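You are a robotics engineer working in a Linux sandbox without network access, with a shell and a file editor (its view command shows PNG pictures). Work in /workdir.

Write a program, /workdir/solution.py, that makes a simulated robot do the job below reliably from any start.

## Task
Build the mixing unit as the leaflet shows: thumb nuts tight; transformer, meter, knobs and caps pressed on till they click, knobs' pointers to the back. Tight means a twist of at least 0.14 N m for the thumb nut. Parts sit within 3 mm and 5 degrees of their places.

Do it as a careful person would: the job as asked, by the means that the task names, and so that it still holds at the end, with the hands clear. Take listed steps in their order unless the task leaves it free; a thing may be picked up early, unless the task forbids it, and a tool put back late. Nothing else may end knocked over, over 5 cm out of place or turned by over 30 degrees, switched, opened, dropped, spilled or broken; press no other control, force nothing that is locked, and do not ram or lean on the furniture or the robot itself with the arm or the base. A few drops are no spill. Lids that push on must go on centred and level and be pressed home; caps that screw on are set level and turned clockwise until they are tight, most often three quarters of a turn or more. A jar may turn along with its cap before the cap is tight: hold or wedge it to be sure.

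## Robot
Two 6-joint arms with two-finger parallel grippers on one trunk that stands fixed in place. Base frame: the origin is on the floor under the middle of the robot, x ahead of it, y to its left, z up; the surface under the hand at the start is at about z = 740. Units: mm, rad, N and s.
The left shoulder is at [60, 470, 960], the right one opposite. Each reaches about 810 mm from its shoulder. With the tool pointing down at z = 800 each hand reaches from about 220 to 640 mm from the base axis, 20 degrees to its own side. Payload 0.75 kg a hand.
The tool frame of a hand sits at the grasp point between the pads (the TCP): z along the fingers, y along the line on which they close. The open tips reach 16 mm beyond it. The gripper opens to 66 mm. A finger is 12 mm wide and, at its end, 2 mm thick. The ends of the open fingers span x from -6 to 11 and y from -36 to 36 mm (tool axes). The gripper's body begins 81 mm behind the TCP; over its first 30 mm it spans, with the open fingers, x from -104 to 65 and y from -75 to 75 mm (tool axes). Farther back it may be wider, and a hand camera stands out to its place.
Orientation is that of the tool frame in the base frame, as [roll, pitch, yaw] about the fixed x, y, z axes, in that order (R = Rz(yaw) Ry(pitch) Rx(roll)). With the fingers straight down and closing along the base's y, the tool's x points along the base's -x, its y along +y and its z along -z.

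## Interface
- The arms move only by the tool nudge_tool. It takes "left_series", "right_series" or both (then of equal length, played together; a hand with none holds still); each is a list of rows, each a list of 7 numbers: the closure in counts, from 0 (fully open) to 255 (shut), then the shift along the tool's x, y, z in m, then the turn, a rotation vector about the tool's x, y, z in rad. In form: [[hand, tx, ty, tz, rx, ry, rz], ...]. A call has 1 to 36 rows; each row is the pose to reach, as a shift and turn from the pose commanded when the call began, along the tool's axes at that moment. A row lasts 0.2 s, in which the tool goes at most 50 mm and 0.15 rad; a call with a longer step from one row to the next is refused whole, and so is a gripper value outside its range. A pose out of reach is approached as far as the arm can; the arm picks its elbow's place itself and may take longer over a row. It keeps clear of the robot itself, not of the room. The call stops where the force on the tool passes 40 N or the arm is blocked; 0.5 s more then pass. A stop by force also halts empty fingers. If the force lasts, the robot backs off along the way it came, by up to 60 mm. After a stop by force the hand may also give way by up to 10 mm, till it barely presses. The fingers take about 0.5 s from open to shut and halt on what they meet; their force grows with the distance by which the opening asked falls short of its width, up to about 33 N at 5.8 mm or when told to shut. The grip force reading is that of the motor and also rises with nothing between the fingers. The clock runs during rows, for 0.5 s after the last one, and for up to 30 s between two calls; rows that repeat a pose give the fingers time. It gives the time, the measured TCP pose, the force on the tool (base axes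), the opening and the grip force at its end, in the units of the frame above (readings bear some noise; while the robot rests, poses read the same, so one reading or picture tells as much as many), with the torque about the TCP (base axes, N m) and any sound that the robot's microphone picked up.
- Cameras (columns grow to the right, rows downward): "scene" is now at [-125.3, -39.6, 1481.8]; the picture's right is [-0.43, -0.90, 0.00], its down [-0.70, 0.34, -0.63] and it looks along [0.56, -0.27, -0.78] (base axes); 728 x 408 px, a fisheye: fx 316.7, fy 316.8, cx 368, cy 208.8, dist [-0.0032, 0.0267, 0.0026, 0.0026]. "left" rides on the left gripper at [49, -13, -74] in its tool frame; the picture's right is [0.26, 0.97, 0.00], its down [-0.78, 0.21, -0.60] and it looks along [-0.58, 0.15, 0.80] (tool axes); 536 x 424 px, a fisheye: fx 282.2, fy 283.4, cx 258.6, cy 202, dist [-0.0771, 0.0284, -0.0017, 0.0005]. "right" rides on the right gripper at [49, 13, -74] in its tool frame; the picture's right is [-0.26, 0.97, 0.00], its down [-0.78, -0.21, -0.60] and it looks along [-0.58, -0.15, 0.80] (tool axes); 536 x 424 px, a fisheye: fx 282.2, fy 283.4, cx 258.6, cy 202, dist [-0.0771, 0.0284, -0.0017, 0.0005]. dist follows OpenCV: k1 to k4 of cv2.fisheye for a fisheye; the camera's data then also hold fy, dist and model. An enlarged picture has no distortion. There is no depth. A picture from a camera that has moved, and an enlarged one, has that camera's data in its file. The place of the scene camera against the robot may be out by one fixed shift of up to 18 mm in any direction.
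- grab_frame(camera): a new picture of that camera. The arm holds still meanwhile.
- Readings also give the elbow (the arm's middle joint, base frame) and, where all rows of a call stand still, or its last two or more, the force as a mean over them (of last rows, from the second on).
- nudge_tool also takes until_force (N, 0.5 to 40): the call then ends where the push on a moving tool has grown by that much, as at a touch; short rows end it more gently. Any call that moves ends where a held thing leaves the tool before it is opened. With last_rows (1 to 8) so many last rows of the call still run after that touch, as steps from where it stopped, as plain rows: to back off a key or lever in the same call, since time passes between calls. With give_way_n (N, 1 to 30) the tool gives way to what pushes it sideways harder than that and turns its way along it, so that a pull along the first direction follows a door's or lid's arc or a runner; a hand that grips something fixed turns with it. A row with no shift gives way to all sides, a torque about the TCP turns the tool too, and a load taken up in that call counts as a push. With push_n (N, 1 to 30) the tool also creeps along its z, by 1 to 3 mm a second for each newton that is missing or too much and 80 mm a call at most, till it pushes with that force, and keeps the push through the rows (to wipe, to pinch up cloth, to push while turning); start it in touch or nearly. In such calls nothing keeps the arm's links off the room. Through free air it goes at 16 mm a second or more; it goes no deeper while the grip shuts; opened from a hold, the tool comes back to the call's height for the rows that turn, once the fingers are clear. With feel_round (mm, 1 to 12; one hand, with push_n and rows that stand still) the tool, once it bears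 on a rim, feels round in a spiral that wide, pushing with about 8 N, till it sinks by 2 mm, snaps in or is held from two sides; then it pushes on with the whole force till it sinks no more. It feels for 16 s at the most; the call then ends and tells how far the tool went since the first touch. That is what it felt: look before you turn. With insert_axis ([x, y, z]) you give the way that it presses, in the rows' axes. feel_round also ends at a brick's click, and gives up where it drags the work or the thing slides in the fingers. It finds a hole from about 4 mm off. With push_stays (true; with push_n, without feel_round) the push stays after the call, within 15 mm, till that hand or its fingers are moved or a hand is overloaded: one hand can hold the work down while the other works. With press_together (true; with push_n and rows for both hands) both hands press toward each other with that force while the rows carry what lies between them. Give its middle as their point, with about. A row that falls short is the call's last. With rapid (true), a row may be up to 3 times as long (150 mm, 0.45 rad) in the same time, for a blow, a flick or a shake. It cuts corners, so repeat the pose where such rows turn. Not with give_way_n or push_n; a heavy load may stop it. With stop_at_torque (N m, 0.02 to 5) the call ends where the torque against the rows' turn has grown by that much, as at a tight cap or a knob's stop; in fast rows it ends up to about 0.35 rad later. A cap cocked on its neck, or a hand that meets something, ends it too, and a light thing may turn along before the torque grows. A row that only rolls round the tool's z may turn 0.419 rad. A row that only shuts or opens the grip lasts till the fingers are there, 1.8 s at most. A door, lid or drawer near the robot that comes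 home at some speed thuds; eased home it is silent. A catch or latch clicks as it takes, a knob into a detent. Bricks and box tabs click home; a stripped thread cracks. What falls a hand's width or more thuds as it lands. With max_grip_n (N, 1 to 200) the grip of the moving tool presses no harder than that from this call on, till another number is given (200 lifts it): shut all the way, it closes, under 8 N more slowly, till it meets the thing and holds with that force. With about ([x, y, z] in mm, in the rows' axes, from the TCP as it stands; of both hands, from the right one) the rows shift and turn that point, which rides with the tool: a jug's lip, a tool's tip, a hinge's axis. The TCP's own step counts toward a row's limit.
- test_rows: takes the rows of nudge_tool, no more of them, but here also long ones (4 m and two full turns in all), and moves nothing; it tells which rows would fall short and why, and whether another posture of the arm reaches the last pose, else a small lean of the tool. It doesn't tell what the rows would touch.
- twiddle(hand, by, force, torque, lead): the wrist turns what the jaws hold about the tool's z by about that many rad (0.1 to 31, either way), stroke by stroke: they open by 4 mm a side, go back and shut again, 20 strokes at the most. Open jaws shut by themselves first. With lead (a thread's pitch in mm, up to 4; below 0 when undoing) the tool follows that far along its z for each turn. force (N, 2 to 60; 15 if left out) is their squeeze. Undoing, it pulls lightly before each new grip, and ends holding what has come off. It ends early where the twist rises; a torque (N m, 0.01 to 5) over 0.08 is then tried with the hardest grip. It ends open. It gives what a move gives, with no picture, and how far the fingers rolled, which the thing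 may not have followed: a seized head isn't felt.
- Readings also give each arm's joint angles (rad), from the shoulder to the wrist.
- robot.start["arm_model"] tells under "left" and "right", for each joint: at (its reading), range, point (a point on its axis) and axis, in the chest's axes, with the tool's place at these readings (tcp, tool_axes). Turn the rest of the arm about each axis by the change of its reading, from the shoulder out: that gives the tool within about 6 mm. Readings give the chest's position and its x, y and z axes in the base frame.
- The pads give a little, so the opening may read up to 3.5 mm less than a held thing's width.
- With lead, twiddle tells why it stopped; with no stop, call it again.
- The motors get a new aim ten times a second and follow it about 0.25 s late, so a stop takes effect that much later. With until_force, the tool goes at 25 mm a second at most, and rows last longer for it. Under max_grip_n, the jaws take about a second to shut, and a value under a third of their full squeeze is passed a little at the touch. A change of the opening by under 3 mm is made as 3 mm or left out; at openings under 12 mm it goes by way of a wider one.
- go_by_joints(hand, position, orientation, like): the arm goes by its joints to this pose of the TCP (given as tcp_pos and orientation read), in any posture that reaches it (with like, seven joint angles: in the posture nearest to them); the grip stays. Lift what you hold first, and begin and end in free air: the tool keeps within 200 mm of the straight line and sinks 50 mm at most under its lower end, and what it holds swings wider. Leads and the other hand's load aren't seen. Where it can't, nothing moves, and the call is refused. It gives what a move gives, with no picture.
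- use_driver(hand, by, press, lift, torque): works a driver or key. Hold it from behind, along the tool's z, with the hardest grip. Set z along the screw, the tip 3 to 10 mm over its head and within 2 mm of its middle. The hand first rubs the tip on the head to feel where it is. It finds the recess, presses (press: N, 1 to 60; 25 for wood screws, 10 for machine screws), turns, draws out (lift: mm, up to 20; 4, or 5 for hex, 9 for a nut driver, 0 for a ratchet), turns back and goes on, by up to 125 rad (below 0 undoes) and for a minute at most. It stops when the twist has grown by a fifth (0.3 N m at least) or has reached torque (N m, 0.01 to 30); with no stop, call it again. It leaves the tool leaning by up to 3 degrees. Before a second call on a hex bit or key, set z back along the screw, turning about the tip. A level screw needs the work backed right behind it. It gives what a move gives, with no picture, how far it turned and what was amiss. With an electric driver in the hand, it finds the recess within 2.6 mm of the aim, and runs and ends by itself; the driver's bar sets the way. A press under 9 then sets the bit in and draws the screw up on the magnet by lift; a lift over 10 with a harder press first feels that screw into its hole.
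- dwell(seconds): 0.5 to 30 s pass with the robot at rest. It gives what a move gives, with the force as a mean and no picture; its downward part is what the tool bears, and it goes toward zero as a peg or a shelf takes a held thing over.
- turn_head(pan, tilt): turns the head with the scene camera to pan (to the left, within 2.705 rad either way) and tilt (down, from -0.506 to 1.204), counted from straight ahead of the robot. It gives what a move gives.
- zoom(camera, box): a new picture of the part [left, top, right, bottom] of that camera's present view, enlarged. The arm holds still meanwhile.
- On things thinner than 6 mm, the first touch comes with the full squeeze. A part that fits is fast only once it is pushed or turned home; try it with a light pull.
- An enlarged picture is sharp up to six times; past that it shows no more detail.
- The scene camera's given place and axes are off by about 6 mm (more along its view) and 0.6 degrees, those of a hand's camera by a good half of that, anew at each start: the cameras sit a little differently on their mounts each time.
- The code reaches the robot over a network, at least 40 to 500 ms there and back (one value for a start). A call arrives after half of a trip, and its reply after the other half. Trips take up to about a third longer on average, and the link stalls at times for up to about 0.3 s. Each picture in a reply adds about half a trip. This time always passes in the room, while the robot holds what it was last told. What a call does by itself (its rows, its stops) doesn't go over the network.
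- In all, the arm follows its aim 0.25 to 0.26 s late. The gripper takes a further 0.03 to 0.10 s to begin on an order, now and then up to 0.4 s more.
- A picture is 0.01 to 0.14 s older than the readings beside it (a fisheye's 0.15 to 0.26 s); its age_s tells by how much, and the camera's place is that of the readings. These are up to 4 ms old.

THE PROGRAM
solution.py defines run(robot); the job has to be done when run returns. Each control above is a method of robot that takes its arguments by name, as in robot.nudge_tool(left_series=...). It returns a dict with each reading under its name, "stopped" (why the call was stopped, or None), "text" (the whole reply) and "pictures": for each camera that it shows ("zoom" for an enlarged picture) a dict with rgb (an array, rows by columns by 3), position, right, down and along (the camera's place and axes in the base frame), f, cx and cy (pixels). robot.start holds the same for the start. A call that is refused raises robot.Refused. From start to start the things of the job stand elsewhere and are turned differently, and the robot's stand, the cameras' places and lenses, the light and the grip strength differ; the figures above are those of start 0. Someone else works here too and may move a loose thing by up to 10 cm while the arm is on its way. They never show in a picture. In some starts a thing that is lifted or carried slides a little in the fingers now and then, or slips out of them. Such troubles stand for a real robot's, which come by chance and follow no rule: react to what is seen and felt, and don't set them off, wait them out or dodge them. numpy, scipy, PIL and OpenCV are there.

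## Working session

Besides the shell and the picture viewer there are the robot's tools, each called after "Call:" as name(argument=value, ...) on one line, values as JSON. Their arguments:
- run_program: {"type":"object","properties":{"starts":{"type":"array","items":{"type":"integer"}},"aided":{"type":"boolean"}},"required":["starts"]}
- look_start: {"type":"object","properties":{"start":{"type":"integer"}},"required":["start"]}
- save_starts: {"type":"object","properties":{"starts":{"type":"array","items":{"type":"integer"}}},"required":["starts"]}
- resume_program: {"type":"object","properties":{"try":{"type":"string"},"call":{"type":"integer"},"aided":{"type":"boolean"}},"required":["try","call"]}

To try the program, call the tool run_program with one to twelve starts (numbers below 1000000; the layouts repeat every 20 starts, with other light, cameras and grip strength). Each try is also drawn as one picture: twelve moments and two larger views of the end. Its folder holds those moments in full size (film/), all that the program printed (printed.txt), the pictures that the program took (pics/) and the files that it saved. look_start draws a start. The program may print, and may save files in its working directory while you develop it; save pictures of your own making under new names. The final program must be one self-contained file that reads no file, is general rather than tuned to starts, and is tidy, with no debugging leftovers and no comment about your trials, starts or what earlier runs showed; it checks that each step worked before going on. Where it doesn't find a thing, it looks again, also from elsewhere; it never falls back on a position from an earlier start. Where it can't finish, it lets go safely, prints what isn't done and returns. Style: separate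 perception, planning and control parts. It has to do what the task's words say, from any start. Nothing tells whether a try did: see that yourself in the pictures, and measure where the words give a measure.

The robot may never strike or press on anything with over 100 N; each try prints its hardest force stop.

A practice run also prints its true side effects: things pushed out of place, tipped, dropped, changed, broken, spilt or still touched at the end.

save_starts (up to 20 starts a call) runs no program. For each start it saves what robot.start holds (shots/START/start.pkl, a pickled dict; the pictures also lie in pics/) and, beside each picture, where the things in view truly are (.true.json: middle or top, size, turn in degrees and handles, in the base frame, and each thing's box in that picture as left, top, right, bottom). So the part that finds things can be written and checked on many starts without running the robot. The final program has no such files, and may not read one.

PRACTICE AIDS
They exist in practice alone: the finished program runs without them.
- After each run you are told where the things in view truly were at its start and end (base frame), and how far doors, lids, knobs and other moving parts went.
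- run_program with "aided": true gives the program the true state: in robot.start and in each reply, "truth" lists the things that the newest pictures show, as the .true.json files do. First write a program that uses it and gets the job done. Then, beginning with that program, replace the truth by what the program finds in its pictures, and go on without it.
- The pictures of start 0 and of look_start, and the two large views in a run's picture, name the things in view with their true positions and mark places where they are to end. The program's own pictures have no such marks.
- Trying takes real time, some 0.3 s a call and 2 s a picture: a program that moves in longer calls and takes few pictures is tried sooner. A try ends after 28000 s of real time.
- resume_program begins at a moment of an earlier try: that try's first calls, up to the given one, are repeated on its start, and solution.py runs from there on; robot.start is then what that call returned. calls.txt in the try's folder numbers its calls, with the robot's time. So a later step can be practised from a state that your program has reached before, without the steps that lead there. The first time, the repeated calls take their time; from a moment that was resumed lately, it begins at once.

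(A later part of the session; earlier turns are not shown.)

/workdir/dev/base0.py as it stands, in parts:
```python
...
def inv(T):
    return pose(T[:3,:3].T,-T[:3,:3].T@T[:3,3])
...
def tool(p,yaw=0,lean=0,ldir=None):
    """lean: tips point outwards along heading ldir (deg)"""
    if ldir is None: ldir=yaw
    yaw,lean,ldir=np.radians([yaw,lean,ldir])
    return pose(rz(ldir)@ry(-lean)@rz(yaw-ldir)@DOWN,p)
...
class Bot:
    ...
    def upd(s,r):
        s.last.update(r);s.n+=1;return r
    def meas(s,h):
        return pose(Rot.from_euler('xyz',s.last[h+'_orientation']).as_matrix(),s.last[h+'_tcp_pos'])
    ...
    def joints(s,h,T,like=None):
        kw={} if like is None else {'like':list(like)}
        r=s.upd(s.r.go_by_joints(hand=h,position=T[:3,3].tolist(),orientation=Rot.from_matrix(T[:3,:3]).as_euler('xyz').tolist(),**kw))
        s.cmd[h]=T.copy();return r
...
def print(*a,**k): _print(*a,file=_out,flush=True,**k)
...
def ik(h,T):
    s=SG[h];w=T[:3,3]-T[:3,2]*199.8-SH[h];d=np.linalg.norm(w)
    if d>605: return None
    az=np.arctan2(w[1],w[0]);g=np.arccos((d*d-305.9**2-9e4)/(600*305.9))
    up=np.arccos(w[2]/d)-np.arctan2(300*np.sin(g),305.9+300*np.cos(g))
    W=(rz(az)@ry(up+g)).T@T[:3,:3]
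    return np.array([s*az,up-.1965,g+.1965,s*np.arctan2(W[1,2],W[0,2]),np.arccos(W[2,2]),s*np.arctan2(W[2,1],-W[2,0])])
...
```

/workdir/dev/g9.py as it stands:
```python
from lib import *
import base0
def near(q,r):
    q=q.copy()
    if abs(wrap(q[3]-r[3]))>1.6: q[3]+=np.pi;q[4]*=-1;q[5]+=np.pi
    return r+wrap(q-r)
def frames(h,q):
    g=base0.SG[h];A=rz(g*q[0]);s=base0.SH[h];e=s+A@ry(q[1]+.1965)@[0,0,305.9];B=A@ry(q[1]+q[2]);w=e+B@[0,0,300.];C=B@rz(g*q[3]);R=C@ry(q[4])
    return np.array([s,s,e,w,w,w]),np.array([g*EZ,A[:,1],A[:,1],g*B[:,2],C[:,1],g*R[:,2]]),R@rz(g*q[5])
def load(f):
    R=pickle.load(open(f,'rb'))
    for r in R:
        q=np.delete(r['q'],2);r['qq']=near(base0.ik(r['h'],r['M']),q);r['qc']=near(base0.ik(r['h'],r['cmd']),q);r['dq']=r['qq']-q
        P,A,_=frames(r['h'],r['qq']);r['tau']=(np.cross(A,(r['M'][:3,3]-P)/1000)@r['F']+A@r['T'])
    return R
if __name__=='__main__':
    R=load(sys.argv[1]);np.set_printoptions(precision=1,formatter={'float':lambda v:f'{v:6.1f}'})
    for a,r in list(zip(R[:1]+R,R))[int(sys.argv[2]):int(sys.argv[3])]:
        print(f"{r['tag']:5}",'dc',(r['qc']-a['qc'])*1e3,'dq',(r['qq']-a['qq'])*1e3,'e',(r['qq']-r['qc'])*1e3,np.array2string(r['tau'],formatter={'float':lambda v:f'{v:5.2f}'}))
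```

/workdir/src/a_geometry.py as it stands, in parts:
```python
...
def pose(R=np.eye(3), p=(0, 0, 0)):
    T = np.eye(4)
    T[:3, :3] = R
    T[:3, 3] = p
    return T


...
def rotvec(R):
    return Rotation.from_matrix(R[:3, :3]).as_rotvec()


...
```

```bash
cd /workdir/dev; cat > g10.py <<'E'
from g9 import *
np.set_printoptions(precision=1,formatter={'float':lambda v:f'{v:6.1f}'})
R=load(sys.argv[1])
print('ik-read rms',np.std([r['dq'] for r in R],0)*1e3,np.mean([r['dq'] for r in R],0)*1e3)
for a,r in list(zip(R[:1]+R,R))[int(sys.argv[2]):int(sys.argv[3])]:
    q=r['qq']-r['dq'];qa=a['qq']-a['dq']
    print(f"{r['tag']:5}",'dc',(r['qc']-a['qc'])*1e3,'e',(q-r['qc'])*1e3,'dp',r['M'][:3,3]-r['cmd'][:3,3],'F',r['F'],np.array2string(r['T'],formatter={'float':lambda v:f'{v:5.2f}'}))
E
python3 g10.py ../runs/007_start1/R.pkl 0 21;python3 g10.py ../runs/007_start1/R.pkl 116 130
```

```text
ik-read rms [   0.7    1.5    2.6    1.1    1.9    1.2] [  -0.1   -1.3    1.7   -0.0   -1.2    0.7]
go    dc [   0.0    0.0    0.0    0.0    0.0    0.0] e [  -2.5    1.9    4.3    0.0   -2.9    4.5] dp [  -0.4   -1.8   -2.3] F [   1.1    1.1    1.4] [ 0.01  0.05  0.02]
step  dc [  20.0  -40.0   40.0   20.0   20.0   20.0] e [  -1.5   31.9    2.3   -1.0   -5.9   -3.5] dp [  -2.1   -2.3  -15.2] F [   5.1    2.7   -1.1] [ 0.01 -0.14  0.06]
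step  dc [   1.0   -2.0    2.0    1.0    1.0    1.0] e [  -2.5   31.9    2.3   -2.0   -6.9   -4.5] dp [  -1.8   -2.7  -15.2] F [   4.7    3.0   -0.8] [ 0.04 -0.10  0.01]
step  dc [   2.0   -4.0    4.0    2.0    2.0    2.0] e [  -1.5   32.9    1.3   -4.0   -6.9   -1.5] dp [  -1.5   -2.7  -15.1] F [   5.1    2.5   -1.8] [ 0.00 -0.12  0.05]
dwell dc [   0.0    0.0   -0.0    0.0    0.0    0.0] e [  -1.5   30.9    3.3   -4.0   -6.9   -1.5] dp [  -1.8   -2.7  -15.1] F [   5.0    3.0   -1.5] [-0.01 -0.06  0.02]
dwell dc [   0.0    0.0    0.0    0.0    0.0    0.0] e [  -1.5   30.9    3.3   -4.0   -6.9   -1.5] dp [  -2.1   -2.6  -14.8] F [   4.0    3.2   -2.1] [-0.01 -0.06  0.02]
dwell dc [   0.0   -0.0    0.0    0.0    0.0    0.0] e [  -1.5   28.9    5.3   -2.0   -6.9   -1.5] dp [  -2.4   -2.7  -14.4] F [   3.5    1.5   -1.7] [ 0.00 -0.07  0.05]
dwell dc [   0.0   -0.0   -0.0    0.0    0.0    0.0] e [  -1.5   23.9    8.3   -2.0   -6.9   -1.5] dp [  -2.9   -2.6  -13.0] F [   3.0    0.7   -1.0] [ 0.01 -0.05  0.02]
step  dc [  -5.0   10.0  -10.0   -5.0   -5.0   -5.0] e [   0.5   13.9   15.3    3.0    0.1    0.5] dp [  -5.3   -2.8  -10.0] F [  -2.5   -1.6   -1.2] [ 0.01 -0.04  0.00]
step  dc [  -5.0   10.0  -10.0   -5.0   -5.0   -5.0] e [   0.5    6.9   11.3    6.0    5.1    3.5] dp [  -5.5   -1.6   -6.2] F [  -4.6   -2.6    0.4] [ 0.08 -0.06 -0.06]
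step  dc [  -5.0   10.0  -10.0   -5.0   -5.0   -5.0] e [  -1.5    5.9   12.3    8.0    5.1   -5.5] dp [  -5.5   -2.0   -6.0] F [  -3.8   -1.6   -0.1] [-0.02  0.10  0.00]
step  dc [ -28.0   56.0  -56.0  -28.0  -28.0  -28.0] e [   1.5    7.9   12.3    4.0    7.1    3.5] dp [  -6.2   -1.7   -6.5] F [  -4.8   -1.9    0.7] [-0.03  0.12  0.02]
step  dc [  -1.0    2.0   -2.0   -1.0   -1.0   -1.0] e [   2.5    6.9   11.3    4.0    8.1    2.5] dp [  -6.3   -1.0   -6.3] F [  -5.2   -1.9    0.4] [ 0.01  0.04  0.01]
step  dc [  -2.0    4.0   -4.0   -2.0   -2.0   -2.0] e [   3.5    9.9    8.3    6.0   10.1    1.5] dp [  -6.2   -0.5   -7.0] F [  -5.3   -2.7    0.5] [-0.02  0.08 -0.03]
dwell dc [   0.0    0.0    0.0    0.0    0.0    0.0] e [   3.5   11.9    6.3    6.0   10.1    1.5] dp [  -5.8   -0.5   -7.0] F [  -4.2   -1.9    0.7] [-0.03  0.08  0.00]
dwell dc [   0.0    0.0   -0.0    0.0    0.0    0.0] e [   3.5   11.9    4.3    6.0   10.1    1.5] dp [  -5.2   -0.2   -6.9] F [  -3.1   -2.3    0.2] [ 0.00  0.10 -0.02]
dwell dc [  -0.0    0.0    0.0    0.0    0.0    0.0] e [   1.5   11.9    3.3    6.0   10.1    1.5] dp [  -4.6   -0.1   -6.9] F [  -2.6   -1.1    0.3] [-0.01  0.04  0.00]
dwell dc [   0.0    0.0   -0.0    0.0    0.0    0.0] e [   1.5   15.9   -0.7    6.0    8.1    1.5] dp [  -3.7   -0.3   -7.2] F [  -1.9   -1.2    0.3] [ 0.00  0.04 -0.01]
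step  dc [   5.0  -10.0   10.0    5.0    5.0    5.0] e [  -1.5   25.9   -3.7    1.0    3.1   -1.5] dp [  -2.0   -1.8  -11.5] F [   3.2    1.9    0.4] [-0.05  0.08  0.00]
step  dc [   5.0  -10.0   10.0    5.0    5.0    5.0] e [   1.5   35.9   -1.7   -4.0   -1.9   -0.5] dp [  -2.6   -1.6  -16.4] F [   4.5    2.6   -1.6] [ 0.01 -0.11  0.01]
step  dc [   5.0  -10.0   10.0    5.0    5.0    5.0] e [  -3.5   36.9   -5.7   -1.0    3.1   -5.5] dp [  -1.9   -2.9  -15.9] F [   4.6    2.1   -2.1] [ 0.03 -0.12 -0.02]
ik-read rms [   0.7    1.5    2.6    1.1    1.9    1.2] [  -0.1   -1.3    1.7   -0.0   -1.2    0.7]
press dc [ 143.5  291.8 -334.7    9.5   55.4  160.2] e [  -0.0    9.0    6.5    0.0    1.8   -1.9] dp [  -2.0    3.1   -6.0] F [  -1.1    1.9    1.3] [ 0.11  0.04  0.00]
press dc [   0.0   13.5    2.9    0.0  -16.4    0.0] e [  -0.0    9.5    3.6    0.0    3.3   -1.9] dp [  -2.1    2.8   -6.1] F [  -0.4    1.4    1.6] [ 0.10  0.01  0.00]
press dc [   0.0   14.0    2.1    0.0  -16.0    0.0] e [  -0.0   12.6    1.6    0.0    3.3   -1.9] dp [  -1.9    2.9   -6.7] F [  -1.8    2.1    1.0] [ 0.11  0.07 -0.01]
press dc [   0.0   14.4    1.2    0.0  -15.6    0.0] e [  -0.0    9.2    0.3    0.0    0.9   -1.9] dp [  -1.2    1.5   -4.3] F [   0.5   -0.1    2.4] [ 0.09  0.06  0.02]
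press dc [   0.0   14.8    0.4    0.0  -15.2    0.0] e [  -0.0   -4.6   -0.1    0.0   15.1   -1.9] dp [  -1.0    1.6    2.7] F [  -3.5    6.8   13.8] [ 0.19  0.12  0.02]
press dc [   0.0   15.2   -0.4    0.0  -14.8    0.0] e [  -0.0  -19.8    0.4    0.0   27.9   -1.9] dp [  -0.8    1.5   10.4] F [  -7.7   13.3   25.9] [ 0.33  0.22  0.00]
press dc [  -1.4  -20.9   -0.9   -1.9   34.0   -4.1] e [  -0.6    0.0    1.3    1.9   -1.2   -0.8] dp [   0.0    0.0    0.0] F [  -2.6    2.3    1.4] [-0.02 -0.02 -0.03]
up    dc [   0.0 -138.4  -57.8    0.1  196.2   -0.4] e [  -0.6   19.4   12.1    1.7  -10.3    1.6] dp [  -2.3    2.9  -13.7] F [   1.5   -2.7   -2.4] [-0.01  0.03  0.00]
```

```bash
cd /workdir/dev; cat e3.py | head -30; cat > g10.py <<'E'
from g9 import *
np.set_printoptions(precision=1,formatter={'float':lambda v:f'{v:6.1f}'})
R=load(sys.argv[1])
for a,r in list(zip(R[:1]+R,R))[int(sys.argv[2]):int(sys.argv[3])]:
    if r['tag']!='step':continue
    q=r['qq']-r['dq'];qa=a['qq']-a['dq']
    print(f"{r['tag']:5}",'dc',(r['qc']-a['qc'])[:2]*1e3,'e',(q-r['qc'])*1e3,'dp',r['M'][:3,3]-r['cmd'][:3,3],'dr',rotvec(r['M']@inv(r['cmd']))*1e3)
E
python3 g10.py ../runs/007_start21/R.pkl 0 58;python3 g10.py ../runs/007_start1/R.pkl 29 58
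```

```text
def run(robot):
    b=Bot(robot); t0=time.time(); h='right'
    b.joints('left',tool([260,200,1000],-30))
    b.upd(robot.turn_head(pan=-.3,tilt=.6))
    # gripper from outside
    for yaw,lean,g in[(90,45,0),(90,45,255),(180,0,0),(0,-40,0)]:
        b.joints(h,tool([330,-250,1050],yaw-60 if yaw==180 else yaw,lean,0 if yaw==90 else None)); b.rel(h,[0,0,0],grip=g,hold=5)
        p=b.grab('scene','g'); zoom_at(b,'scene',p,(b.meas(h)@[0,0,-70,1])[:3],300,'gripper')
    b.joints(h,tool([560,-270,930],10,35))
    for g in[0,60,120,180,255]:
        b.rel(h,[0,0,0],grip=g,hold=5); b.show(h,'grip'); p=b.grab(h,'fing'); b.zoom(h,[110,60,400,290],'fing')
    b.rel(h,[0,0,0],grip=0,hold=3)
    T=tool([490,-548,830],0,0); b.move(h,tool([490,-400,900])); b.move(h,T,hold=3)
    def shot(tag):
        b.show(h,tag); b.grab(h,tag)
    shot('s')
    for ax in range(3):
        for d in[2]*6+[-2]*9+[2]*3:
            b.rel(h,np.eye(3)[ax]*d,hold=2); shot('s%d'%ax)
    for k in range(3):
        b.upd(robot.dwell(seconds=2)); shot('dwell')
    rng=np.random.default_rng(0)
    for k in range(45):
        X=[[529,-548,750],[471,-249,750]][k%3==2]
        for _ in range(100):
            T=view(h,X,rng.uniform(230,300),rng.uniform(-70,80),rng.uniform(0,35),rng.uniform(-180,180))
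            q=ik(h,T)
            if q is not None and (q>LIM[:,0]+.1).all() and (q<LIM[:,1]-.1).all() and abs(q[3])<1.2 and T[2,3]>850 and T[0,3]<540: break
        b.move(h,T,hold=3); shot('r%d'%(k%3==2))
    print(time.time()-t0)
step  dc [  20.0  -40.0] e [  -1.5   33.9    2.3   -3.0   -6.9   -3.5] dp [  -1.7   -2.5  -15.9] dr [ -16.6   22.8    0.4]
step  dc [   1.0   -2.0] e [  -2.5   33.9    2.3   -4.0   -6.9   -0.5] dp [  -1.6   -3.0  -15.6] dr [ -16.8   22.5   -1.2]
step  dc [   2.0   -4.0] e [  -2.5   35.9    0.3    0.0    0.1   -1.5] dp [  -2.3   -2.9  -16.0] dr [ -17.2   29.9   -2.3]
step  dc [  -5.0   10.0] e [   2.5   16.9   11.3    5.0    2.1    3.5] dp [  -6.3   -1.6  -11.0] dr [  -9.9   29.5   -4.7]
step  dc [  -5.0   10.0] e [   3.5    6.9   18.3    1.0    3.1    1.5] dp [  -7.4   -1.5   -7.5] dr [ -12.6   25.0    0.3]
step  dc [  -5.0   10.0] e [   3.5    7.9   12.3    2.0    6.1    3.5] dp [  -6.7   -1.3   -6.7] dr [ -11.1   23.6   -2.0]
step  dc [ -28.0   56.0] e [   0.5    3.9   16.3    3.0    5.1    3.5] dp [  -6.4   -2.8   -6.8] dr [ -10.5   23.8   -5.4]
step  dc [  -1.0    2.0] e [   1.5    5.9   14.3    2.0    6.1    2.5] dp [  -6.4   -1.9   -6.4] dr [ -10.1   24.1   -1.9]
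step  dc [  -2.0    4.0] e [   1.5    8.9   10.3    2.0    6.1    1.5] dp [  -5.8   -1.7   -6.7] dr [  -9.3   22.6   -1.8]
step  dc [   5.0  -10.0] e [  -3.5   21.9   -1.7   -3.0    1.1   -3.5] dp [  -1.1   -2.8   -9.7] dr [ -11.2   16.2    0.5]
step  dc [   5.0  -10.0] e [  -1.5   31.9    0.3   -4.0   -1.9   -3.5] dp [  -2.4   -2.6  -15.3] dr [ -16.2   23.8    2.8]
step  dc [   5.0  -10.0] e [  -3.5   38.9   -4.7   -1.0   -1.9   -6.5] dp [  -1.7   -2.9  -17.1] dr [ -17.0   29.3    3.2]
step  dc [  20.0  -40.0] e [  -0.3   23.4   -7.3  -10.0    0.3    7.3] dp [  -0.3   -0.8   -4.8] dr [  -3.0   15.2   -0.7]
step  dc [   1.0   -2.0] e [   0.7   20.4   -3.3   -9.0    0.3    7.3] dp [  -1.2   -0.8   -4.2] dr [  -4.7   16.0   -1.9]
step  dc [   2.0   -4.0] e [   1.7   19.4   -2.3  -11.0   -1.7    9.3] dp [  -1.4   -0.6   -4.4] dr [  -5.2   14.6    0.6]
step  dc [  -5.0   10.0] e [   3.7    4.4   10.7   -6.0    5.3   12.3] dp [  -6.3    1.0   -2.9] dr [  -1.7   19.4   -3.3]
step  dc [  -5.0   10.0] e [   1.7    2.4   12.7    1.0    1.3   -3.7] dp [  -5.8    1.1   -2.7] dr [   2.6   16.5    2.9]
step  dc [  -5.0   10.0] e [   4.7    1.4   11.7   -5.0    3.3    5.3] dp [  -6.3    1.5   -2.4] dr [   0.0   17.8    3.1]
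step  dc [ -28.0   56.0] e [   3.7   -2.6   16.7    4.0    1.3    3.3] dp [  -7.7    2.7   -2.7] dr [   5.3   17.3   -3.8]
step  dc [  -1.0    2.0] e [   0.7    1.4   13.7    5.0    2.3   -0.7] dp [  -6.1    1.7   -2.7] dr [   5.3   15.5   -2.6]
step  dc [  -2.0    4.0] e [   2.7    2.4   12.7    7.0    2.3    1.3] dp [  -6.5    2.7   -2.9] dr [   6.8   17.3   -4.2]
step  dc [   5.0  -10.0] e [  -2.3   14.4   -1.3    1.0   -2.7   -1.7] dp [  -1.6   -0.2   -3.9] dr [   3.3   10.6   -0.2]
step  dc [   5.0  -10.0] e [  -0.3   22.4   -0.3   -4.0   -5.7   -3.7] dp [  -1.8   -0.3   -5.9] dr [  -0.6   14.1    5.7]
step  dc [   5.0  -10.0] e [   1.7   25.4   -5.3   -9.0   -1.7    7.3] dp [  -1.3   -0.2   -5.9] dr [  -2.6   18.6    0.7]
step  dc [  20.0  -40.0] e [   1.7   25.4   -5.3  -10.0   -5.7    8.3] dp [  -0.1   -0.5   -5.3] dr [  -4.3   13.4   -0.7]
step  dc [   1.0   -2.0] e [   2.7   24.4   -5.3  -11.0   -6.7    9.3] dp [  -0.4   -0.8   -5.2] dr [  -5.4   13.3   -1.9]
step  dc [   2.0   -4.0] e [   3.7   21.4   -2.3  -13.0   -8.7   12.3] dp [  -0.9   -0.7   -5.1] dr [  -6.0   11.9    0.6]
step  dc [  -5.0   10.0] e [   6.7    5.4   10.7   -6.0    0.3   16.3] dp [  -5.3    1.7   -3.2] dr [  -1.1   16.3   -3.2]
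step  dc [  -5.0   10.0] e [   1.7    2.4   10.7   -1.0    5.3   -1.7] dp [  -5.7    1.0   -2.3] dr [   2.6   16.5    2.9]
step  dc [  -5.0   10.0] e [   6.7    1.4    9.7   -5.0    8.3    6.3] dp [  -6.4    2.1   -2.4] dr [   0.8   20.5    2.1]
step  dc [ -28.0   56.0] e [   4.7    3.4   13.7    6.0    3.3    3.3] dp [  -6.5    3.0   -3.4] dr [   7.0   18.4   -3.8]
step  dc [  -1.0    2.0] e [   5.7    2.4   10.7    7.0    4.3    2.3] dp [  -5.7    3.2   -2.9] dr [   7.1   16.5   -4.6]
step  dc [  -2.0    4.0] e [   6.7    2.4    8.7    2.0    6.3    3.3] dp [  -4.9    2.6   -2.6] dr [   2.9   16.1    0.8]
step  dc [   5.0  -10.0] e [   1.7   15.4   -2.3   -5.0   -0.7    3.3] dp [  -1.5   -0.3   -4.3] dr [  -0.5   13.0   -0.2]
step  dc [   5.0  -10.0] e [   3.7   18.4   -4.3  -10.0   -0.7    3.3] dp [  -1.1   -0.1   -4.8] dr [  -4.2   14.3    5.7]
step  dc [   5.0  -10.0] e [  -1.3   21.4   -5.3   -1.0    1.3   -1.7] dp [  -1.6   -0.6   -5.2] dr [   1.2   18.5    0.7]
```

```bash
cd /workdir/dev; sed -n 1,8p ../runs/007_start1/calls.txt | cut -c1-330; cat > g10.py <<'E'
from g9 import *
np.set_printoptions(precision=1,formatter={'float':lambda v:f'{v:6.1f}'})
R=load(sys.argv[1])
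for a,r in list(zip(R[:1]+R,R))[int(sys.argv[2]):int(sys.argv[3])]:
    if r['tag']!='step':continue
    q=r['qq']-r['dq'];e=Rotation.from_matrix(r['cmd'][:3,:3]).as_euler('xyz');m=Rotation.from_matrix(r['M'][:3,:3]).as_euler('xyz')
    C=pose(Rotation.from_euler('xyz',e.round(2)).as_matrix(),r['cmd'][:3,3]);qc=near(base0.ik(r['h'],C),q)
    print('dc',(r['qc']-a['qc'])[:2]*1e3,'e',(q-qc)*1e3,'rpy',e*1e3,'read',m*1e3)
E
python3 g10.py ../runs/007_start1/R.pkl 0 58; grep -a " s \| s0 \| s1 " ../runs/006_start1/out.txt | cut -c1-125 | head -38
```

```text
1 1.3 s go_by_joints
2 2.2 s nudge_tool
3 2.9 s nudge_tool
4 3.7 s nudge_tool
5 4.8 s dwell
6 6.4 s dwell
7 10.9 s dwell
8 21.5 s dwell
dc [  20.0  -40.0] e [  -2.4   28.6    8.0    1.3  -13.6   -8.7] rpy [3135.4  -26.3 3133.3] read [-3133.0  -51.0 3133.0]
dc [   1.0   -2.0] e [  -3.8   29.2    6.9    1.3  -13.1  -10.0] rpy [3135.2  -27.6 3132.9] read [-3133.0  -51.0 3133.0]
dc [   2.0   -4.0] e [   0.2   34.5   -1.3   -8.3   -3.3   -0.1] rpy [3134.6  -30.3 3132.1] read [-3133.0  -51.0 3131.0]
dc [  -5.0   10.0] e [  -1.7   14.7   14.0    8.7    2.0   -8.1] rpy [3136.0  -23.6 3134.1] read [-3137.0  -49.0 3131.0]
dc [  -5.0   10.0] e [   0.1    4.6   15.4    7.0   -0.4    6.6] rpy [3137.5  -17.0 3136.1] read [-3138.0  -38.0 3129.0]
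dc [  -5.0   10.0] e [  -2.0    5.9   12.4    9.2    5.0   -4.7] rpy [3139.0  -10.5 3138.2] read [-3140.0  -35.0 3136.0]
dc [ -28.0   56.0] e [  -0.8    9.1   10.2   10.4    9.9    1.0] rpy [-3134.3   25.9 -3132.7] read [-3126.0    2.0 -3138.0]
dc [  -1.0    2.0] e [   0.5    7.5   10.3    9.3    9.4    0.4] rpy [-3133.9   27.2 -3132.3] read [-3126.0    3.0 -3134.0]
dc [  -2.0    4.0] e [   2.3    9.2    9.5    9.3    8.5    0.2] rpy [-3133.1   29.7 -3131.3] read [-3126.0    3.0 -3134.0]
dc [   5.0  -10.0] e [   0.9   25.5   -2.8   -5.7    2.0    7.6] rpy [-3135.1   23.3 -3133.6] read [-3124.0    2.0 -3135.0]
dc [   5.0  -10.0] e [   2.0   38.5   -6.2   -5.3    4.2   -3.5] rpy [-3137.0   16.9 -3135.9] read [-3119.0   -8.0 -3133.0]
dc [   5.0  -10.0] e [  -3.0   37.0   -5.8   -2.4    3.4   -6.3] rpy [-3138.8   10.4 -3138.1] read [-3122.0  -19.0 -3138.0]
dc [  20.0  -40.0] e [   1.1   25.1   -4.9   -8.9   -6.4   10.3] rpy [3119.8   -9.2 -2633.4] read [3117.0  -23.0 -2634.0]
dc [   1.0   -2.0] e [   1.6   24.7   -5.6   -9.0   -6.2   10.8] rpy [3118.7   -9.7 -2634.1] read [3117.0  -24.0 -2636.0]
dc [   2.0   -4.0] e [   1.8   22.8   -4.1   -9.4   -5.7    3.3] rpy [3116.6  -10.7 -2635.7] read [3116.0  -24.0 -2635.0]
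dc [  -5.0   10.0] e [   7.1    4.1   12.5   -6.8   -2.8   19.2] rpy [3122.0   -8.3 -2631.9] read [3115.0  -23.0 -2635.0]
dc [  -5.0   10.0] e [  -1.7    1.5   12.0    6.0    3.1  -12.5] rpy [3127.4   -5.9 -2628.1] read [3117.0  -19.0 -2625.0]
dc [  -5.0   10.0] e [   9.9    2.0    8.8  -11.9    9.7   19.1] rpy [3132.8   -3.6 -2624.2] read [3122.0  -21.0 -2622.0]
dc [ -28.0   56.0] e [   5.7    4.0   12.8    3.5    4.8    8.4] rpy [-3119.6    8.2 -2602.2] read [-3135.0   -4.0 -2606.0]
dc [  -1.0    2.0] e [   7.2    2.5   10.6    3.5    4.5    7.9] rpy [-3118.5    8.6 -2601.4] read [-3133.0   -2.0 -2606.0]
dc [  -2.0    4.0] e [   9.0    1.6   10.0   -3.7    4.0    9.8] rpy [-3116.2    9.3 -2599.7] read [-3127.0   -3.0 -2599.0]
dc [   5.0  -10.0] e [   1.9   17.0   -4.7   -5.4    3.3    7.4] rpy [-3121.8    7.4 -2603.8] read [-3128.0   -4.0 -2604.0]
dc [   5.0  -10.0] e [   7.2   19.4   -5.7  -18.0    1.8   10.8] rpy [-3127.3    5.4 -2607.8] read [-3131.0   -9.0 -2602.0]
dc [   5.0  -10.0] e [  -4.4   20.9   -4.6    5.9    0.0   -8.5] rpy [-3132.8    3.4 -2611.7] read [3140.0  -12.0 -2611.0]
37 s t 37.0 pos [ 486.3 -546.6  825.1] dpos [-3.7  1.4 -4.9] drot [ 0.09  0.69 -0.32] F [-2.5, 0.6, 1.5] T [0.01, 0.1, -0.02]
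39 s0 t 38.3 pos [ 487.5 -546.7  823.6] dpos [-4.5  1.3 -6.4] drot [ 0.09  0.8  -0.21] F [-4.6, 0.7, 0.4] T [0.01, -0.09, -0.
41 s0 t 39.6 pos [ 489.1 -546.9  823.7] dpos [-4.9  1.1 -6.3] drot [ 0.09  0.69 -0.21] F [-3.8, 0.8, 0.6] T [0.01, -0.13, 0.0
43 s0 t 40.8 pos [ 490.6 -547.2  824.2] dpos [-5.4  0.8 -5.8] drot [ 0.09  0.8  -0.21] F [-4.5, 0.2, 0.0] T [-0.04, -0.09, -0
45 s0 t 42.1 pos [ 492.  -547.6  824.3] dpos [-6.   0.4 -5.7] drot [ 0.09  0.8  -0.21] F [-3.2, 0.8, 0.0] T [-0.02, -0.05, 0.
47 s0 t 43.4 pos [ 494.8 -547.9  824.6] dpos [-5.2  0.1 -5.4] drot [ 0.09  0.8  -0.21] F [-4.6, 0.1, 0.1] T [-0.03, -0.11, -0
49 s0 t 44.6 pos [ 497.2 -548.2  824.5] dpos [-4.8 -0.2 -5.5] drot [ 0.09  0.8  -0.21] F [-4.3, 0.5, 0.4] T [-0.02, -0.08, -0
51 s0 t 45.9 pos [ 497.3 -548.1  824.5] dpos [-2.7 -0.1 -5.5] drot [ 0.09  0.8  -0.21] F [0.4, 0.0, 0.7] T [0.04, 0.02, 0.01]
53 s0 t 47.2 pos [ 495.6 -547.8  822.9] dpos [-2.4  0.2 -7.1] drot [ 0.09  0.92 -0.21] F [3.0, -0.7, 0.3] T [0.0, 0.1, 0.0] o
55 s0 t 48.5 pos [ 492.7 -547.5  820.2] dpos [-3.3  0.5 -9.8] drot [ 0.21  1.2  -0.21] F [2.6, -0.7, 0.1] T [-0.02, 0.08, 0.0
57 s0 t 49.8 pos [ 490.5 -547.   818.5] dpos [ -3.5   1.  -11.5] drot [ 0.21  1.37 -0.21] F [4.1, -1.7, -0.6] T [0.05, 0.11, 
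59 s0 t 51.0 pos [ 488.5 -546.4  816.3] dpos [ -3.5   1.6 -13.7] drot [ 0.21  1.6  -0.21] F [4.5, -0.7, -1.8] T [0.03, 0.11, 
61 s0 t 52.3 pos [ 485.5 -545.9  815.9] dpos [ -4.5   2.1 -14.1] drot [ 0.32  1.78 -0.21] F [5.6, -1.5, -1.9] T [0.03, 0.11, 
63 s0 t 53.6 pos [ 483.7 -546.4  816.2] dpos [ -4.3   1.6 -13.8] drot [ 0.32  1.78 -0.15] F [5.5, -1.1, -1.4] T [0.02, 0.12, 
65 s0 t 54.8 pos [ 481.9 -546.   816.6] dpos [ -4.1   2.  -13.4] drot [ 0.32  1.72 -0.1 ] F [5.2, -0.9, -1.6] T [0.04, 0.11, 
67 s0 t 56.1 pos [ 479.1 -545.9  816.1] dpos [ -4.9   2.1 -13.9] drot [ 0.32  1.78 -0.1 ] F [4.7, -0.4, -1.1] T [0.03, 0.1, -
69 s0 t 57.4 pos [ 479.1 -545.9  816.3] dpos [ -6.9   2.1 -13.7] drot [ 0.32  1.78 -0.1 ] F [-0.1, -0.2, -2.2] T [-0.02, -0.1
71 s0 t 58.7 pos [ 480.1 -545.9  817.5] dpos [ -7.9   2.1 -12.5] drot [ 0.26  1.72 -0.1 ] F [-2.7, -0.4, -2.5] T [-0.01, -0.0
73 s0 t 60.0 pos [ 483.1 -546.5  819.6] dpos [ -6.9   1.5 -10.4] drot [ 0.21  1.37 -0.09] F [-2.9, 0.2, -1.2] T [-0.04, -0.11
75 s1 t 61.3 pos [ 483.5 -545.6  820. ] dpos [ -6.5   0.4 -10. ] drot [ 0.21  1.37 -0.09] F [-2.4, 0.3, -0.8] T [-0.03, -0.05
77 s1 t 62.6 pos [ 484.  -544.   819.9] dpos [ -6.    0.  -10.1] drot [ 0.21  1.32 -0.09] F [-1.1, 0.4, 0.1] T [0.01, -0.01, 
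79 s1 t 63.8 pos [ 484.4 -541.7  820.1] dpos [-5.6  0.3 -9.9] drot [ 0.21  1.32 -0.09] F [0.2, 0.4, -0.3] T [0.02, 0.09, 0.02
81 s1 t 65.1 pos [ 484.9 -539.7  820.4] dpos [-5.1  0.3 -9.6] drot [ 0.21  1.32 -0.09] F [0.9, -0.5, -0.8] T [-0.04, -0.01, 0
83 s1 t 66.4 pos [ 485.  -538.4  820.3] dpos [-5.  -0.4 -9.7] drot [ 0.21  1.32 -0.09] F [0.7, -0.2, 0.2] T [-0.02, 0.12, 0.0
85 s1 t 67.7 pos [ 485.3 -536.3  820.7] dpos [-4.7 -0.3 -9.3] drot [ 0.09  1.32 -0.09] F [1.0, 0.0, -0.8] T [0.01, 0.0, -0.01
87 s1 t 69.0 pos [ 485.3 -536.3  820.7] dpos [-4.7  1.7 -9.3] drot [ 0.09  1.32 -0.09] F [1.3, 0.0, -0.4] T [0.0, 0.01, 0.02]
89 s1 t 70.2 pos [ 485.3 -538.2  820.6] dpos [-4.7  1.8 -9.4] drot [ 0.09  1.2  -0.09] F [-0.4, 0.0, -0.2] T [-0.03, -0.03, 0
91 s1 t 71.5 pos [ 485.1 -539.9  820.6] dpos [-4.9  2.1 -9.4] drot [ 0.21  1.2  -0.09] F [0.4, -0.3, -0.8] T [0.01, 0.01, 0.0
93 s1 t 72.8 pos [ 484.8 -542.1  820.8] dpos [-5.2  1.9 -9.2] drot [ 0.21  1.2  -0.21] F [-1.0, 0.2, -0.4] T [0.01, -0.03, -0
95 s1 t 74.0 pos [ 484.7 -543.9  820.7] dpos [-5.3  2.1 -9.3] drot [ 0.21  1.2  -0.09] F [-2.0, 2.0, -1.4] T [-0.02, -0.06, 0
97 s1 t 75.3 pos [ 484.5 -546.2  821.2] dpos [-5.5  1.8 -8.8] drot [ 0.21  1.2  -0.09] F [-0.8, -0.2, -0.3] T [-0.03, -0.03, 
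99 s1 t 76.6 pos [ 484.  -548.4  821.1] dpos [-6.   1.6 -8.9] drot [ 0.21  1.09 -0.09] F [-3.2, 0.2, -0.7] T [-0.02, -0.09, -
101 s1 t 77.8 pos [ 484.3 -549.4  821.4] dpos [-5.7  2.6 -8.6] drot [ 0.21  1.09 -0.09] F [-2.2, 0.7, 0.4] T [-0.01, 0.0, 0.0
103 s1 t 79.1 pos [ 484.1 -551.5  821.6] dpos [-5.9  2.5 -8.4] drot [ 0.21  1.09 -0.09] F [-4.0, 0.3, 0.1] T [-0.02, -0.08, -
105 s1 t 80.4 pos [ 484.4 -551.4  821.7] dpos [-5.6  0.6 -8.3] drot [ 0.21  1.09 -0.09] F [-2.4, 0.7, 0.3] T [-0.02, -0.07, 0
107 s1 t 81.7 pos [ 484.7 -549.9  821.8] dpos [-5.3  0.1 -8.2] drot [ 0.21  1.03 -0.09] F [-0.8, 0.7, 0.3] T [0.04, 0.05, 0.0
109 s1 t 83.0 pos [ 485.  -548.5  821.7] dpos [-5.  -0.5 -8.3] drot [ 0.09  1.03 -0.09] F [-1.4, -0.2, -0.5] T [0.02, -0.05, 
```

```bash
cd /workdir; cat > dev/e5.py <<'E'
def run(robot):
    b=Bot(robot);h='right'
    b.joints(h,tool((480,-250,860)))
    def go(d,n,hold=0):
        out=[]
        for k in range(n):
            M=b.meas(h);b.upd(robot.nudge_tool(right_series=[[0,*d]]*(1+hold)));D=inv(M)@b.meas(h)
            out.append(np.r_[D[:3,3],Rot.from_matrix(D[:3,:3]).as_rotvec()*1e3])
        out=np.array(out);print(d)
        for i in range(6): print('  ',' '.join(f'{v:5.1f}' for v in out[:,i]))
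    go([0,0,0,0,0,.04],1);go([0,0,0,0,0,.002],16);go([0,0,0,0,0,0],6);go([0,0,0,.02,0,0],1);go([0,0,0,.002,0,0],16)
    go([0,.01,0,0,0,0],1);go([0,.0003,0,0,0,0],16);go([0,0,.02,0,0,0],1);go([0,0,.001,0,0,0],16)
    print(robot.test_rows(right_series=[[0,0,0,.01,0,0,0]]))
E
cat dev/base0.py dev/e5.py > solution.py
```

```text
(no output)
```

Call:
run_program(starts=[1], aided=true)

```text
start 1: the program ran to its end; ended at 59 s after 76 calls; force stops 0; side effects: none; picture: runs/008_start1/film.png
truly, at the start (base frame, mm): circuit board middle [534.0, 57.0, 771.0], turned -90.0 degrees; mixing unit panel middle [529.0, -548.0, 766.0], turned -90.0 degrees; copper transformer middle [443.0, 221.0, 751.0], turned 2.0 degrees; level meter middle [358.0, 116.0, 760.0], turned 151.0 degrees; gain knob middle [292.0, -702.0, 748.0], turned -14.0 degrees; fader cap middle [373.0, -670.0, 755.0], turned 38.0 degrees; thumb nut middle [389.0, 204.0, 750.0], turned -175.0 degrees; gain knob middle [273.0, -499.0, 750.0], turned -97.0 degrees; fader cap middle [346.0, -622.0, 755.0], turned -11.0 degrees; thumb nut middle [395.0, 23.0, 754.0], turned 8.0 degrees; gain knob middle [332.0, -469.0, 756.0], turned -132.0 degrees; fader cap middle [387.0, -439.0, 755.0], turned 117.0 degrees; thumb nut middle [296.0, 85.0, 754.0], turned -162.0 degrees; gain knob middle [301.0, -657.0, 756.0], turned 135.0 degrees; fader cap middle [410.0, -487.0, 755.0], turned -146.0 degrees; thumb nut middle [317.0, -38.0, 754.0], turned 67.0 degrees
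truly, at the end (base frame, mm): circuit board middle [534.0, 57.0, 771.0], turned -90.0 degrees; mixing unit panel middle [529.0, -548.0, 766.0], turned -90.0 degrees; copper transformer middle [443.0, 221.0, 751.0], turned 2.0 degrees; level meter middle [358.0, 116.0, 760.0], turned 151.0 degrees; gain knob middle [292.0, -702.0, 748.0], turned -14.0 degrees; fader cap middle [373.0, -670.0, 755.0], turned 38.0 degrees; thumb nut middle [389.0, 204.0, 750.0], turned -175.0 degrees; gain knob middle [273.0, -499.0, 750.0], turned -97.0 degrees; fader cap middle [346.0, -622.0, 755.0], turned -11.0 degrees; thumb nut middle [395.0, 23.0, 754.0], turned 8.0 degrees; gain knob middle [332.0, -469.0, 756.0], turned -132.0 degrees; fader cap middle [387.0, -439.0, 755.0], turned 117.0 degrees; thumb nut middle [296.0, 85.0, 754.0], turned -162.0 degrees; gain knob middle [301.0, -657.0, 756.0], turned 135.0 degrees; fader cap middle [410.0, -487.0, 755.0], turned -146.0 degrees; thumb nut middle [317.0, -38.0, 754.0], turned 67.0 degrees
```

```bash
cd /workdir; cut -c1-400 runs/008_start1/out.txt | awk 'NR>7 && !(NR>21&&NR<=28) && !(NR>35&&NR<=42) && !(NR>49&&NR<=56)'
```

```text
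[0, 0, 0, 0, 0, 0.002]
     0.1   0.1   0.1  -0.0   0.1   0.1   0.3  -0.2   0.0   0.6  -0.1   0.0  -0.1  -0.3   0.1  -0.0
     0.2  -0.0  -0.1   0.0  -0.0   0.1   0.1  -0.1   0.0  -0.5   0.0   0.1   0.0   0.4  -0.0   0.0
     0.2   0.0   0.1   0.1   0.0   0.1   0.0  -0.0   0.0   0.0  -0.0  -0.0  -0.0   0.1   0.1   0.1
    -0.0   0.0   0.0   0.0   0.0  -0.0  -0.0   4.9   0.0  -0.1   0.0   0.0   0.0  -0.1   0.0   0.0
     2.0   0.0   0.0   0.0   0.0   1.0   2.0  -1.9  -0.0   2.1   0.0   0.0   0.0  -1.9   0.0   0.0
     4.0   0.0   0.0   0.0   0.0   3.0   2.0  11.0  -2.0   5.0   0.0   0.0   0.0   7.0   0.0   0.0
[0, 0, 0, 0, 0, 0]
    -0.1   0.0  -0.1   0.0  -0.1   0.0
     0.0   0.0   0.1   0.0   0.0   0.0
    -0.0   0.0   0.1   0.0  -0.0   0.0
     0.0   0.0   0.0   0.0   0.0   0.0
     0.0   0.0   0.0   0.0   0.0   0.0
     0.0   0.0   0.0   0.0   0.0   0.0
[0, 0, 0, 0.002, 0, 0]
    -0.1   0.2  -0.1  -0.9  -0.1  -0.1  -0.2   0.2   0.0  -0.1   1.1  -0.1   0.2  -0.4  -0.2  -0.2
     0.1   0.3   0.1   0.1   0.1   0.0  -0.2   0.3  -0.0   0.1  -1.1   0.0  -0.0   0.3   0.1   0.1
    -0.0   0.4  -0.0   0.8  -0.0  -0.1   0.0  -0.0  -0.1  -0.0  -0.1  -0.0  -0.4   0.7  -0.0  -0.3
     0.0   3.0   0.0   6.1   1.0   0.0   4.0   1.0   0.0   0.0   5.0   2.0   6.0  -0.0   0.0   0.0
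     0.0  -1.9   0.0  -1.2   0.0   0.0  -3.9  -0.0   0.0   0.0   7.0   0.0  -1.9   2.0   0.0  -2.0
     0.0   2.1   0.0  -5.0   0.0   0.0   2.2  -0.0   0.0   0.0  -0.3   0.0   1.1  -0.1   0.0   0.1
[0, 0.0003, 0, 0, 0, 0]
    -0.8  -0.1  -0.1   0.5  -0.5  -0.1   0.0  -0.1   0.5  -0.1   0.1  -0.1  -0.1   0.3  -0.1  -0.4
     0.5   0.1   0.1   1.1   0.2   0.1   0.0   0.1   0.6   0.1   0.8   0.1   0.1  -0.2   0.1   0.2
     0.5   0.2  -0.0   0.8   0.7  -0.0   0.0  -0.0  -0.1  -0.0  -0.1  -0.1  -0.0  -0.1  -0.1  -0.0
     2.0   0.0   0.0   0.0   0.0   0.0   0.0   0.0   0.0   0.0  -0.0   0.0   0.0   1.0   0.0   0.0
    -2.1   0.0   0.0   1.0   0.0   0.0   0.0   0.0   0.0   0.0  -1.0   0.0   0.0   1.0   0.0   0.0
    -0.9   0.0   0.0  -0.1   0.0   0.0   0.0   0.0   0.0   0.0   0.1   0.0   0.0  -0.1   0.0   0.0
[0, 0, 0.001, 0, 0, 0]
     0.4   0.1  -0.1   0.1  -0.3  -0.0   0.3   0.4   0.1  -0.5  -0.3  -0.3   0.1  -0.2   0.8  -0.4
     0.1   0.3  -0.3   0.0   0.4   0.0  -0.2  -0.4   0.5   0.3  -0.2   0.3  -0.1   0.3  -0.4   0.3
     1.5   1.7   1.5   0.4   1.1   0.2   1.0   2.0   2.0   0.2   1.0   0.7   0.2   0.7   2.1   1.1
     0.0   2.0   0.0   0.0  -2.0   2.0  -2.0   2.0   0.0  -2.0   2.0  -2.0   2.0  -2.0   2.0   0.0
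     1.0   0.0   0.0   0.0  -0.0   0.0  -0.9   3.0  -0.1  -1.0  -0.0   0.0  -0.0  -3.1   4.1  -2.0
    -0.1  -0.0   0.0   0.0   0.0  -0.0   2.1  -0.2  -1.0   0.1  -0.0   0.0  -0.0  -0.8   0.8   0.1
{'stopped': None, 'text': 'every row is in reach', 'every row is in reach': '', 'truth': [{'name': 'circuit board', 'centre': [534.0, 57.0, 771.0], 'size': [210.0, 150.0, 47.0], 'yaw': -90.0, 'tilt': 0, 'foot_top_z': [748.0, 795.0]}, {'name': 'mixing unit panel', 'centre': [529.0, -548.0, 766.0], 'size': [260.0, 180.0, 38.0], 'yaw': -90.0, 'tilt': 0, 'foot_top_z': [748.0, 785.0], 'handles': [[529.
```

```bash
cd /workdir/dev; cat > g10.py <<'E'
from g9 import *
def grav(h,q):
    P,A,Rt=frames(h,q);w=P[3]
    ms=[(.8,(P[1]+P[2])/2,1),(.9,(P[2]+w)/2,2),(.9,w+Rt@[-15,0,90],5)]
    return np.array([sum(np.cross((c-P[j])/1000,[0,0,-9.81*m])@A[j] for m,c,k in ms if k>=j) for j in range(6)])
for f in('007_start1','007_start21'):
    R=[r for r in load(f'../runs/{f}/R.pkl') if not r['stop']]
    E=np.array([r['qq']-r['dq']-r['qc'] for r in R]);T=np.array([r['tau'] for r in R]);G=np.array([grav(r['h'],r['qq']) for r in R])
    for j in range(6):
        A=np.c_[T[:,j],G[:,j],np.ones(len(E))][:, [0,1,2] if j in(1,2) else [0,2]];c=np.linalg.lstsq(A,E[:,j]*1e3,rcond=None)[0]
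        print(j,'e=',c,'res',np.std(A@c-E[:,j]*1e3).round(2),'sd e',np.std(E[:,j]*1e3).round(2),'sd tau',T[:,j].std().round(2))
    for k in range(4):
        s=slice(29*k+1,29*k+21);print('  pose',k,'g',G[s].mean(0)[1:5],'lo',np.percentile(E[s],8,0)*1e3,'hi',np.percentile(E[s],92,0)*1e3)
    for r in R[-5:]: print((r['qq']-r['dq']-r['qc'])*1e3,r['tau'])
E
python3 g10.py
```

```text
0 e= [1.05 0.52] res 2.81 sd e 2.82 sd tau 0.18
1 e= [ 3.01  0.84 11.35] res 11.47 sd e 12.15 sd tau 1.21
2 e= [  2.67   6.21 -14.45] res 10.08 sd e 11.29 sd tau 1.25
3 e= [23.44  0.15] res 4.33 sd e 4.79 sd tau 0.09
4 e= [3.76 0.21] res 6.33 sd e 7.49 sd tau 1.06
5 e= [ 3.84 -0.24] res 4.65 sd e 4.65 sd tau 0.03
  pose 0 g [8.12 3.64 0.05 0.1 ] lo [-1.99  6.94 -2.63 -4.   -6.86 -4.99] hi [ 3.49 34.38 12.33  6.   10.14  2.97]
  pose 1 g [ 4.42  2.53 -0.05  0.1 ] lo [  1.66   2.44  -5.32 -11.96  -6.71   0.34] hi [ 6.66 22.88 10.68  3.92  6.29 12.26]
  pose 2 g [10.34  4.07  0.03  0.1 ] lo [ -2.78   6.24  -0.24  -4.   -14.23  -6.23] hi [ 2.7  33.36 37.56  6.    8.25 -0.23]
  pose 3 g [8.06 3.63 0.02 0.11] lo [-2.5   7.25 -2.16 -4.44 -3.67 -4.89] hi [ 2.46 34.73 12.28  7.48  6.29  2.59]
[-0.02 12.55  1.55  0.    3.3  -1.89] [ 0.27  0.12  0.79  0.09  0.68 -0.01]
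[-0.02  9.17  0.32  0.    0.91 -1.89] [-0.22 -1.23 -0.64 -0.05  0.04  0.02]
[-0.02 -4.63 -0.07  0.   15.11 -1.89] [-0.24 -5.6  -0.78 -0.06  1.77  0.02]
[ -0.02 -19.85   0.36   0.    27.89  -1.89] [ -0.05 -10.34  -1.13   0.     3.51  -0.  ]
[ -0.58  19.44  12.06   1.71 -10.32   1.55] [ 0.04  0.9  -0.24  0.04 -0.63 -0.  ]
0 e= [1.66 0.26] res 2.41 sd e 2.45 sd tau 0.24
1 e= [2.76 1.52 6.6 ] res 11.26 sd e 12.06 sd tau 1.17
2 e= [ 2.06  3.77 -6.55] res 8.14 sd e 8.77 sd tau 1.19
3 e= [19.97 -0.29] res 4.38 sd e 4.79 sd tau 0.1
4 e= [4.63 1.11] res 5.34 sd e 7.19 sd tau 1.04
5 e= [22.44 -0.11] res 4.26 sd e 4.31 sd tau 0.03
  pose 0 g [8.12 3.64 0.05 0.1 ] lo [-2.99  6.46 -0.63 -3.48 -4.26 -3.51] hi [ 2.97 34.9  15.29  2.48  6.14  3.49]
  pose 1 g [ 4.41  2.53 -0.05  0.09] lo [ -0.34   1.44  -4.28 -11.    -2.19  -2.7 ] hi [ 3.66 22.92 13.16  7.    2.77  9.26]
  pose 2 g [10.34  4.07  0.04  0.1 ] lo [ -1.3    7.08   3.2   -7.   -13.23  -4.71] hi [ 1.7  38.44 28.6   6.    5.25  4.25]
  pose 3 g [8.05 3.63 0.02 0.11] lo [-3.02  9.25 -2.6  -2.   -7.67 -6.37] hi [ 0.98 34.73 11.8   6.   12.33 -0.41]
[ 1.98  9.55 -1.45 -3.    6.3   2.11] [ 0.05 -0.63 -0.42  0.01 -0.   -0.  ]
[ 1.98  9.17 -2.68 -3.    7.91  2.11] [-0.1  -0.69 -0.37 -0.06  0.05 -0.03]
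[ 1.98 -4.63 -3.07 -3.   20.11  2.11] [-0.18 -5.15 -0.87 -0.1   1.54  0.01]
[  1.98 -17.85  -2.64  -3.    32.89   2.11] [ -0.2  -10.07  -1.46  -0.11   3.14  -0.01]
[  3.33  21.12  12.99  -0.7  -12.22   1.31] [ 0.13  1.28  0.61  0.08 -0.16 -0.01]
```

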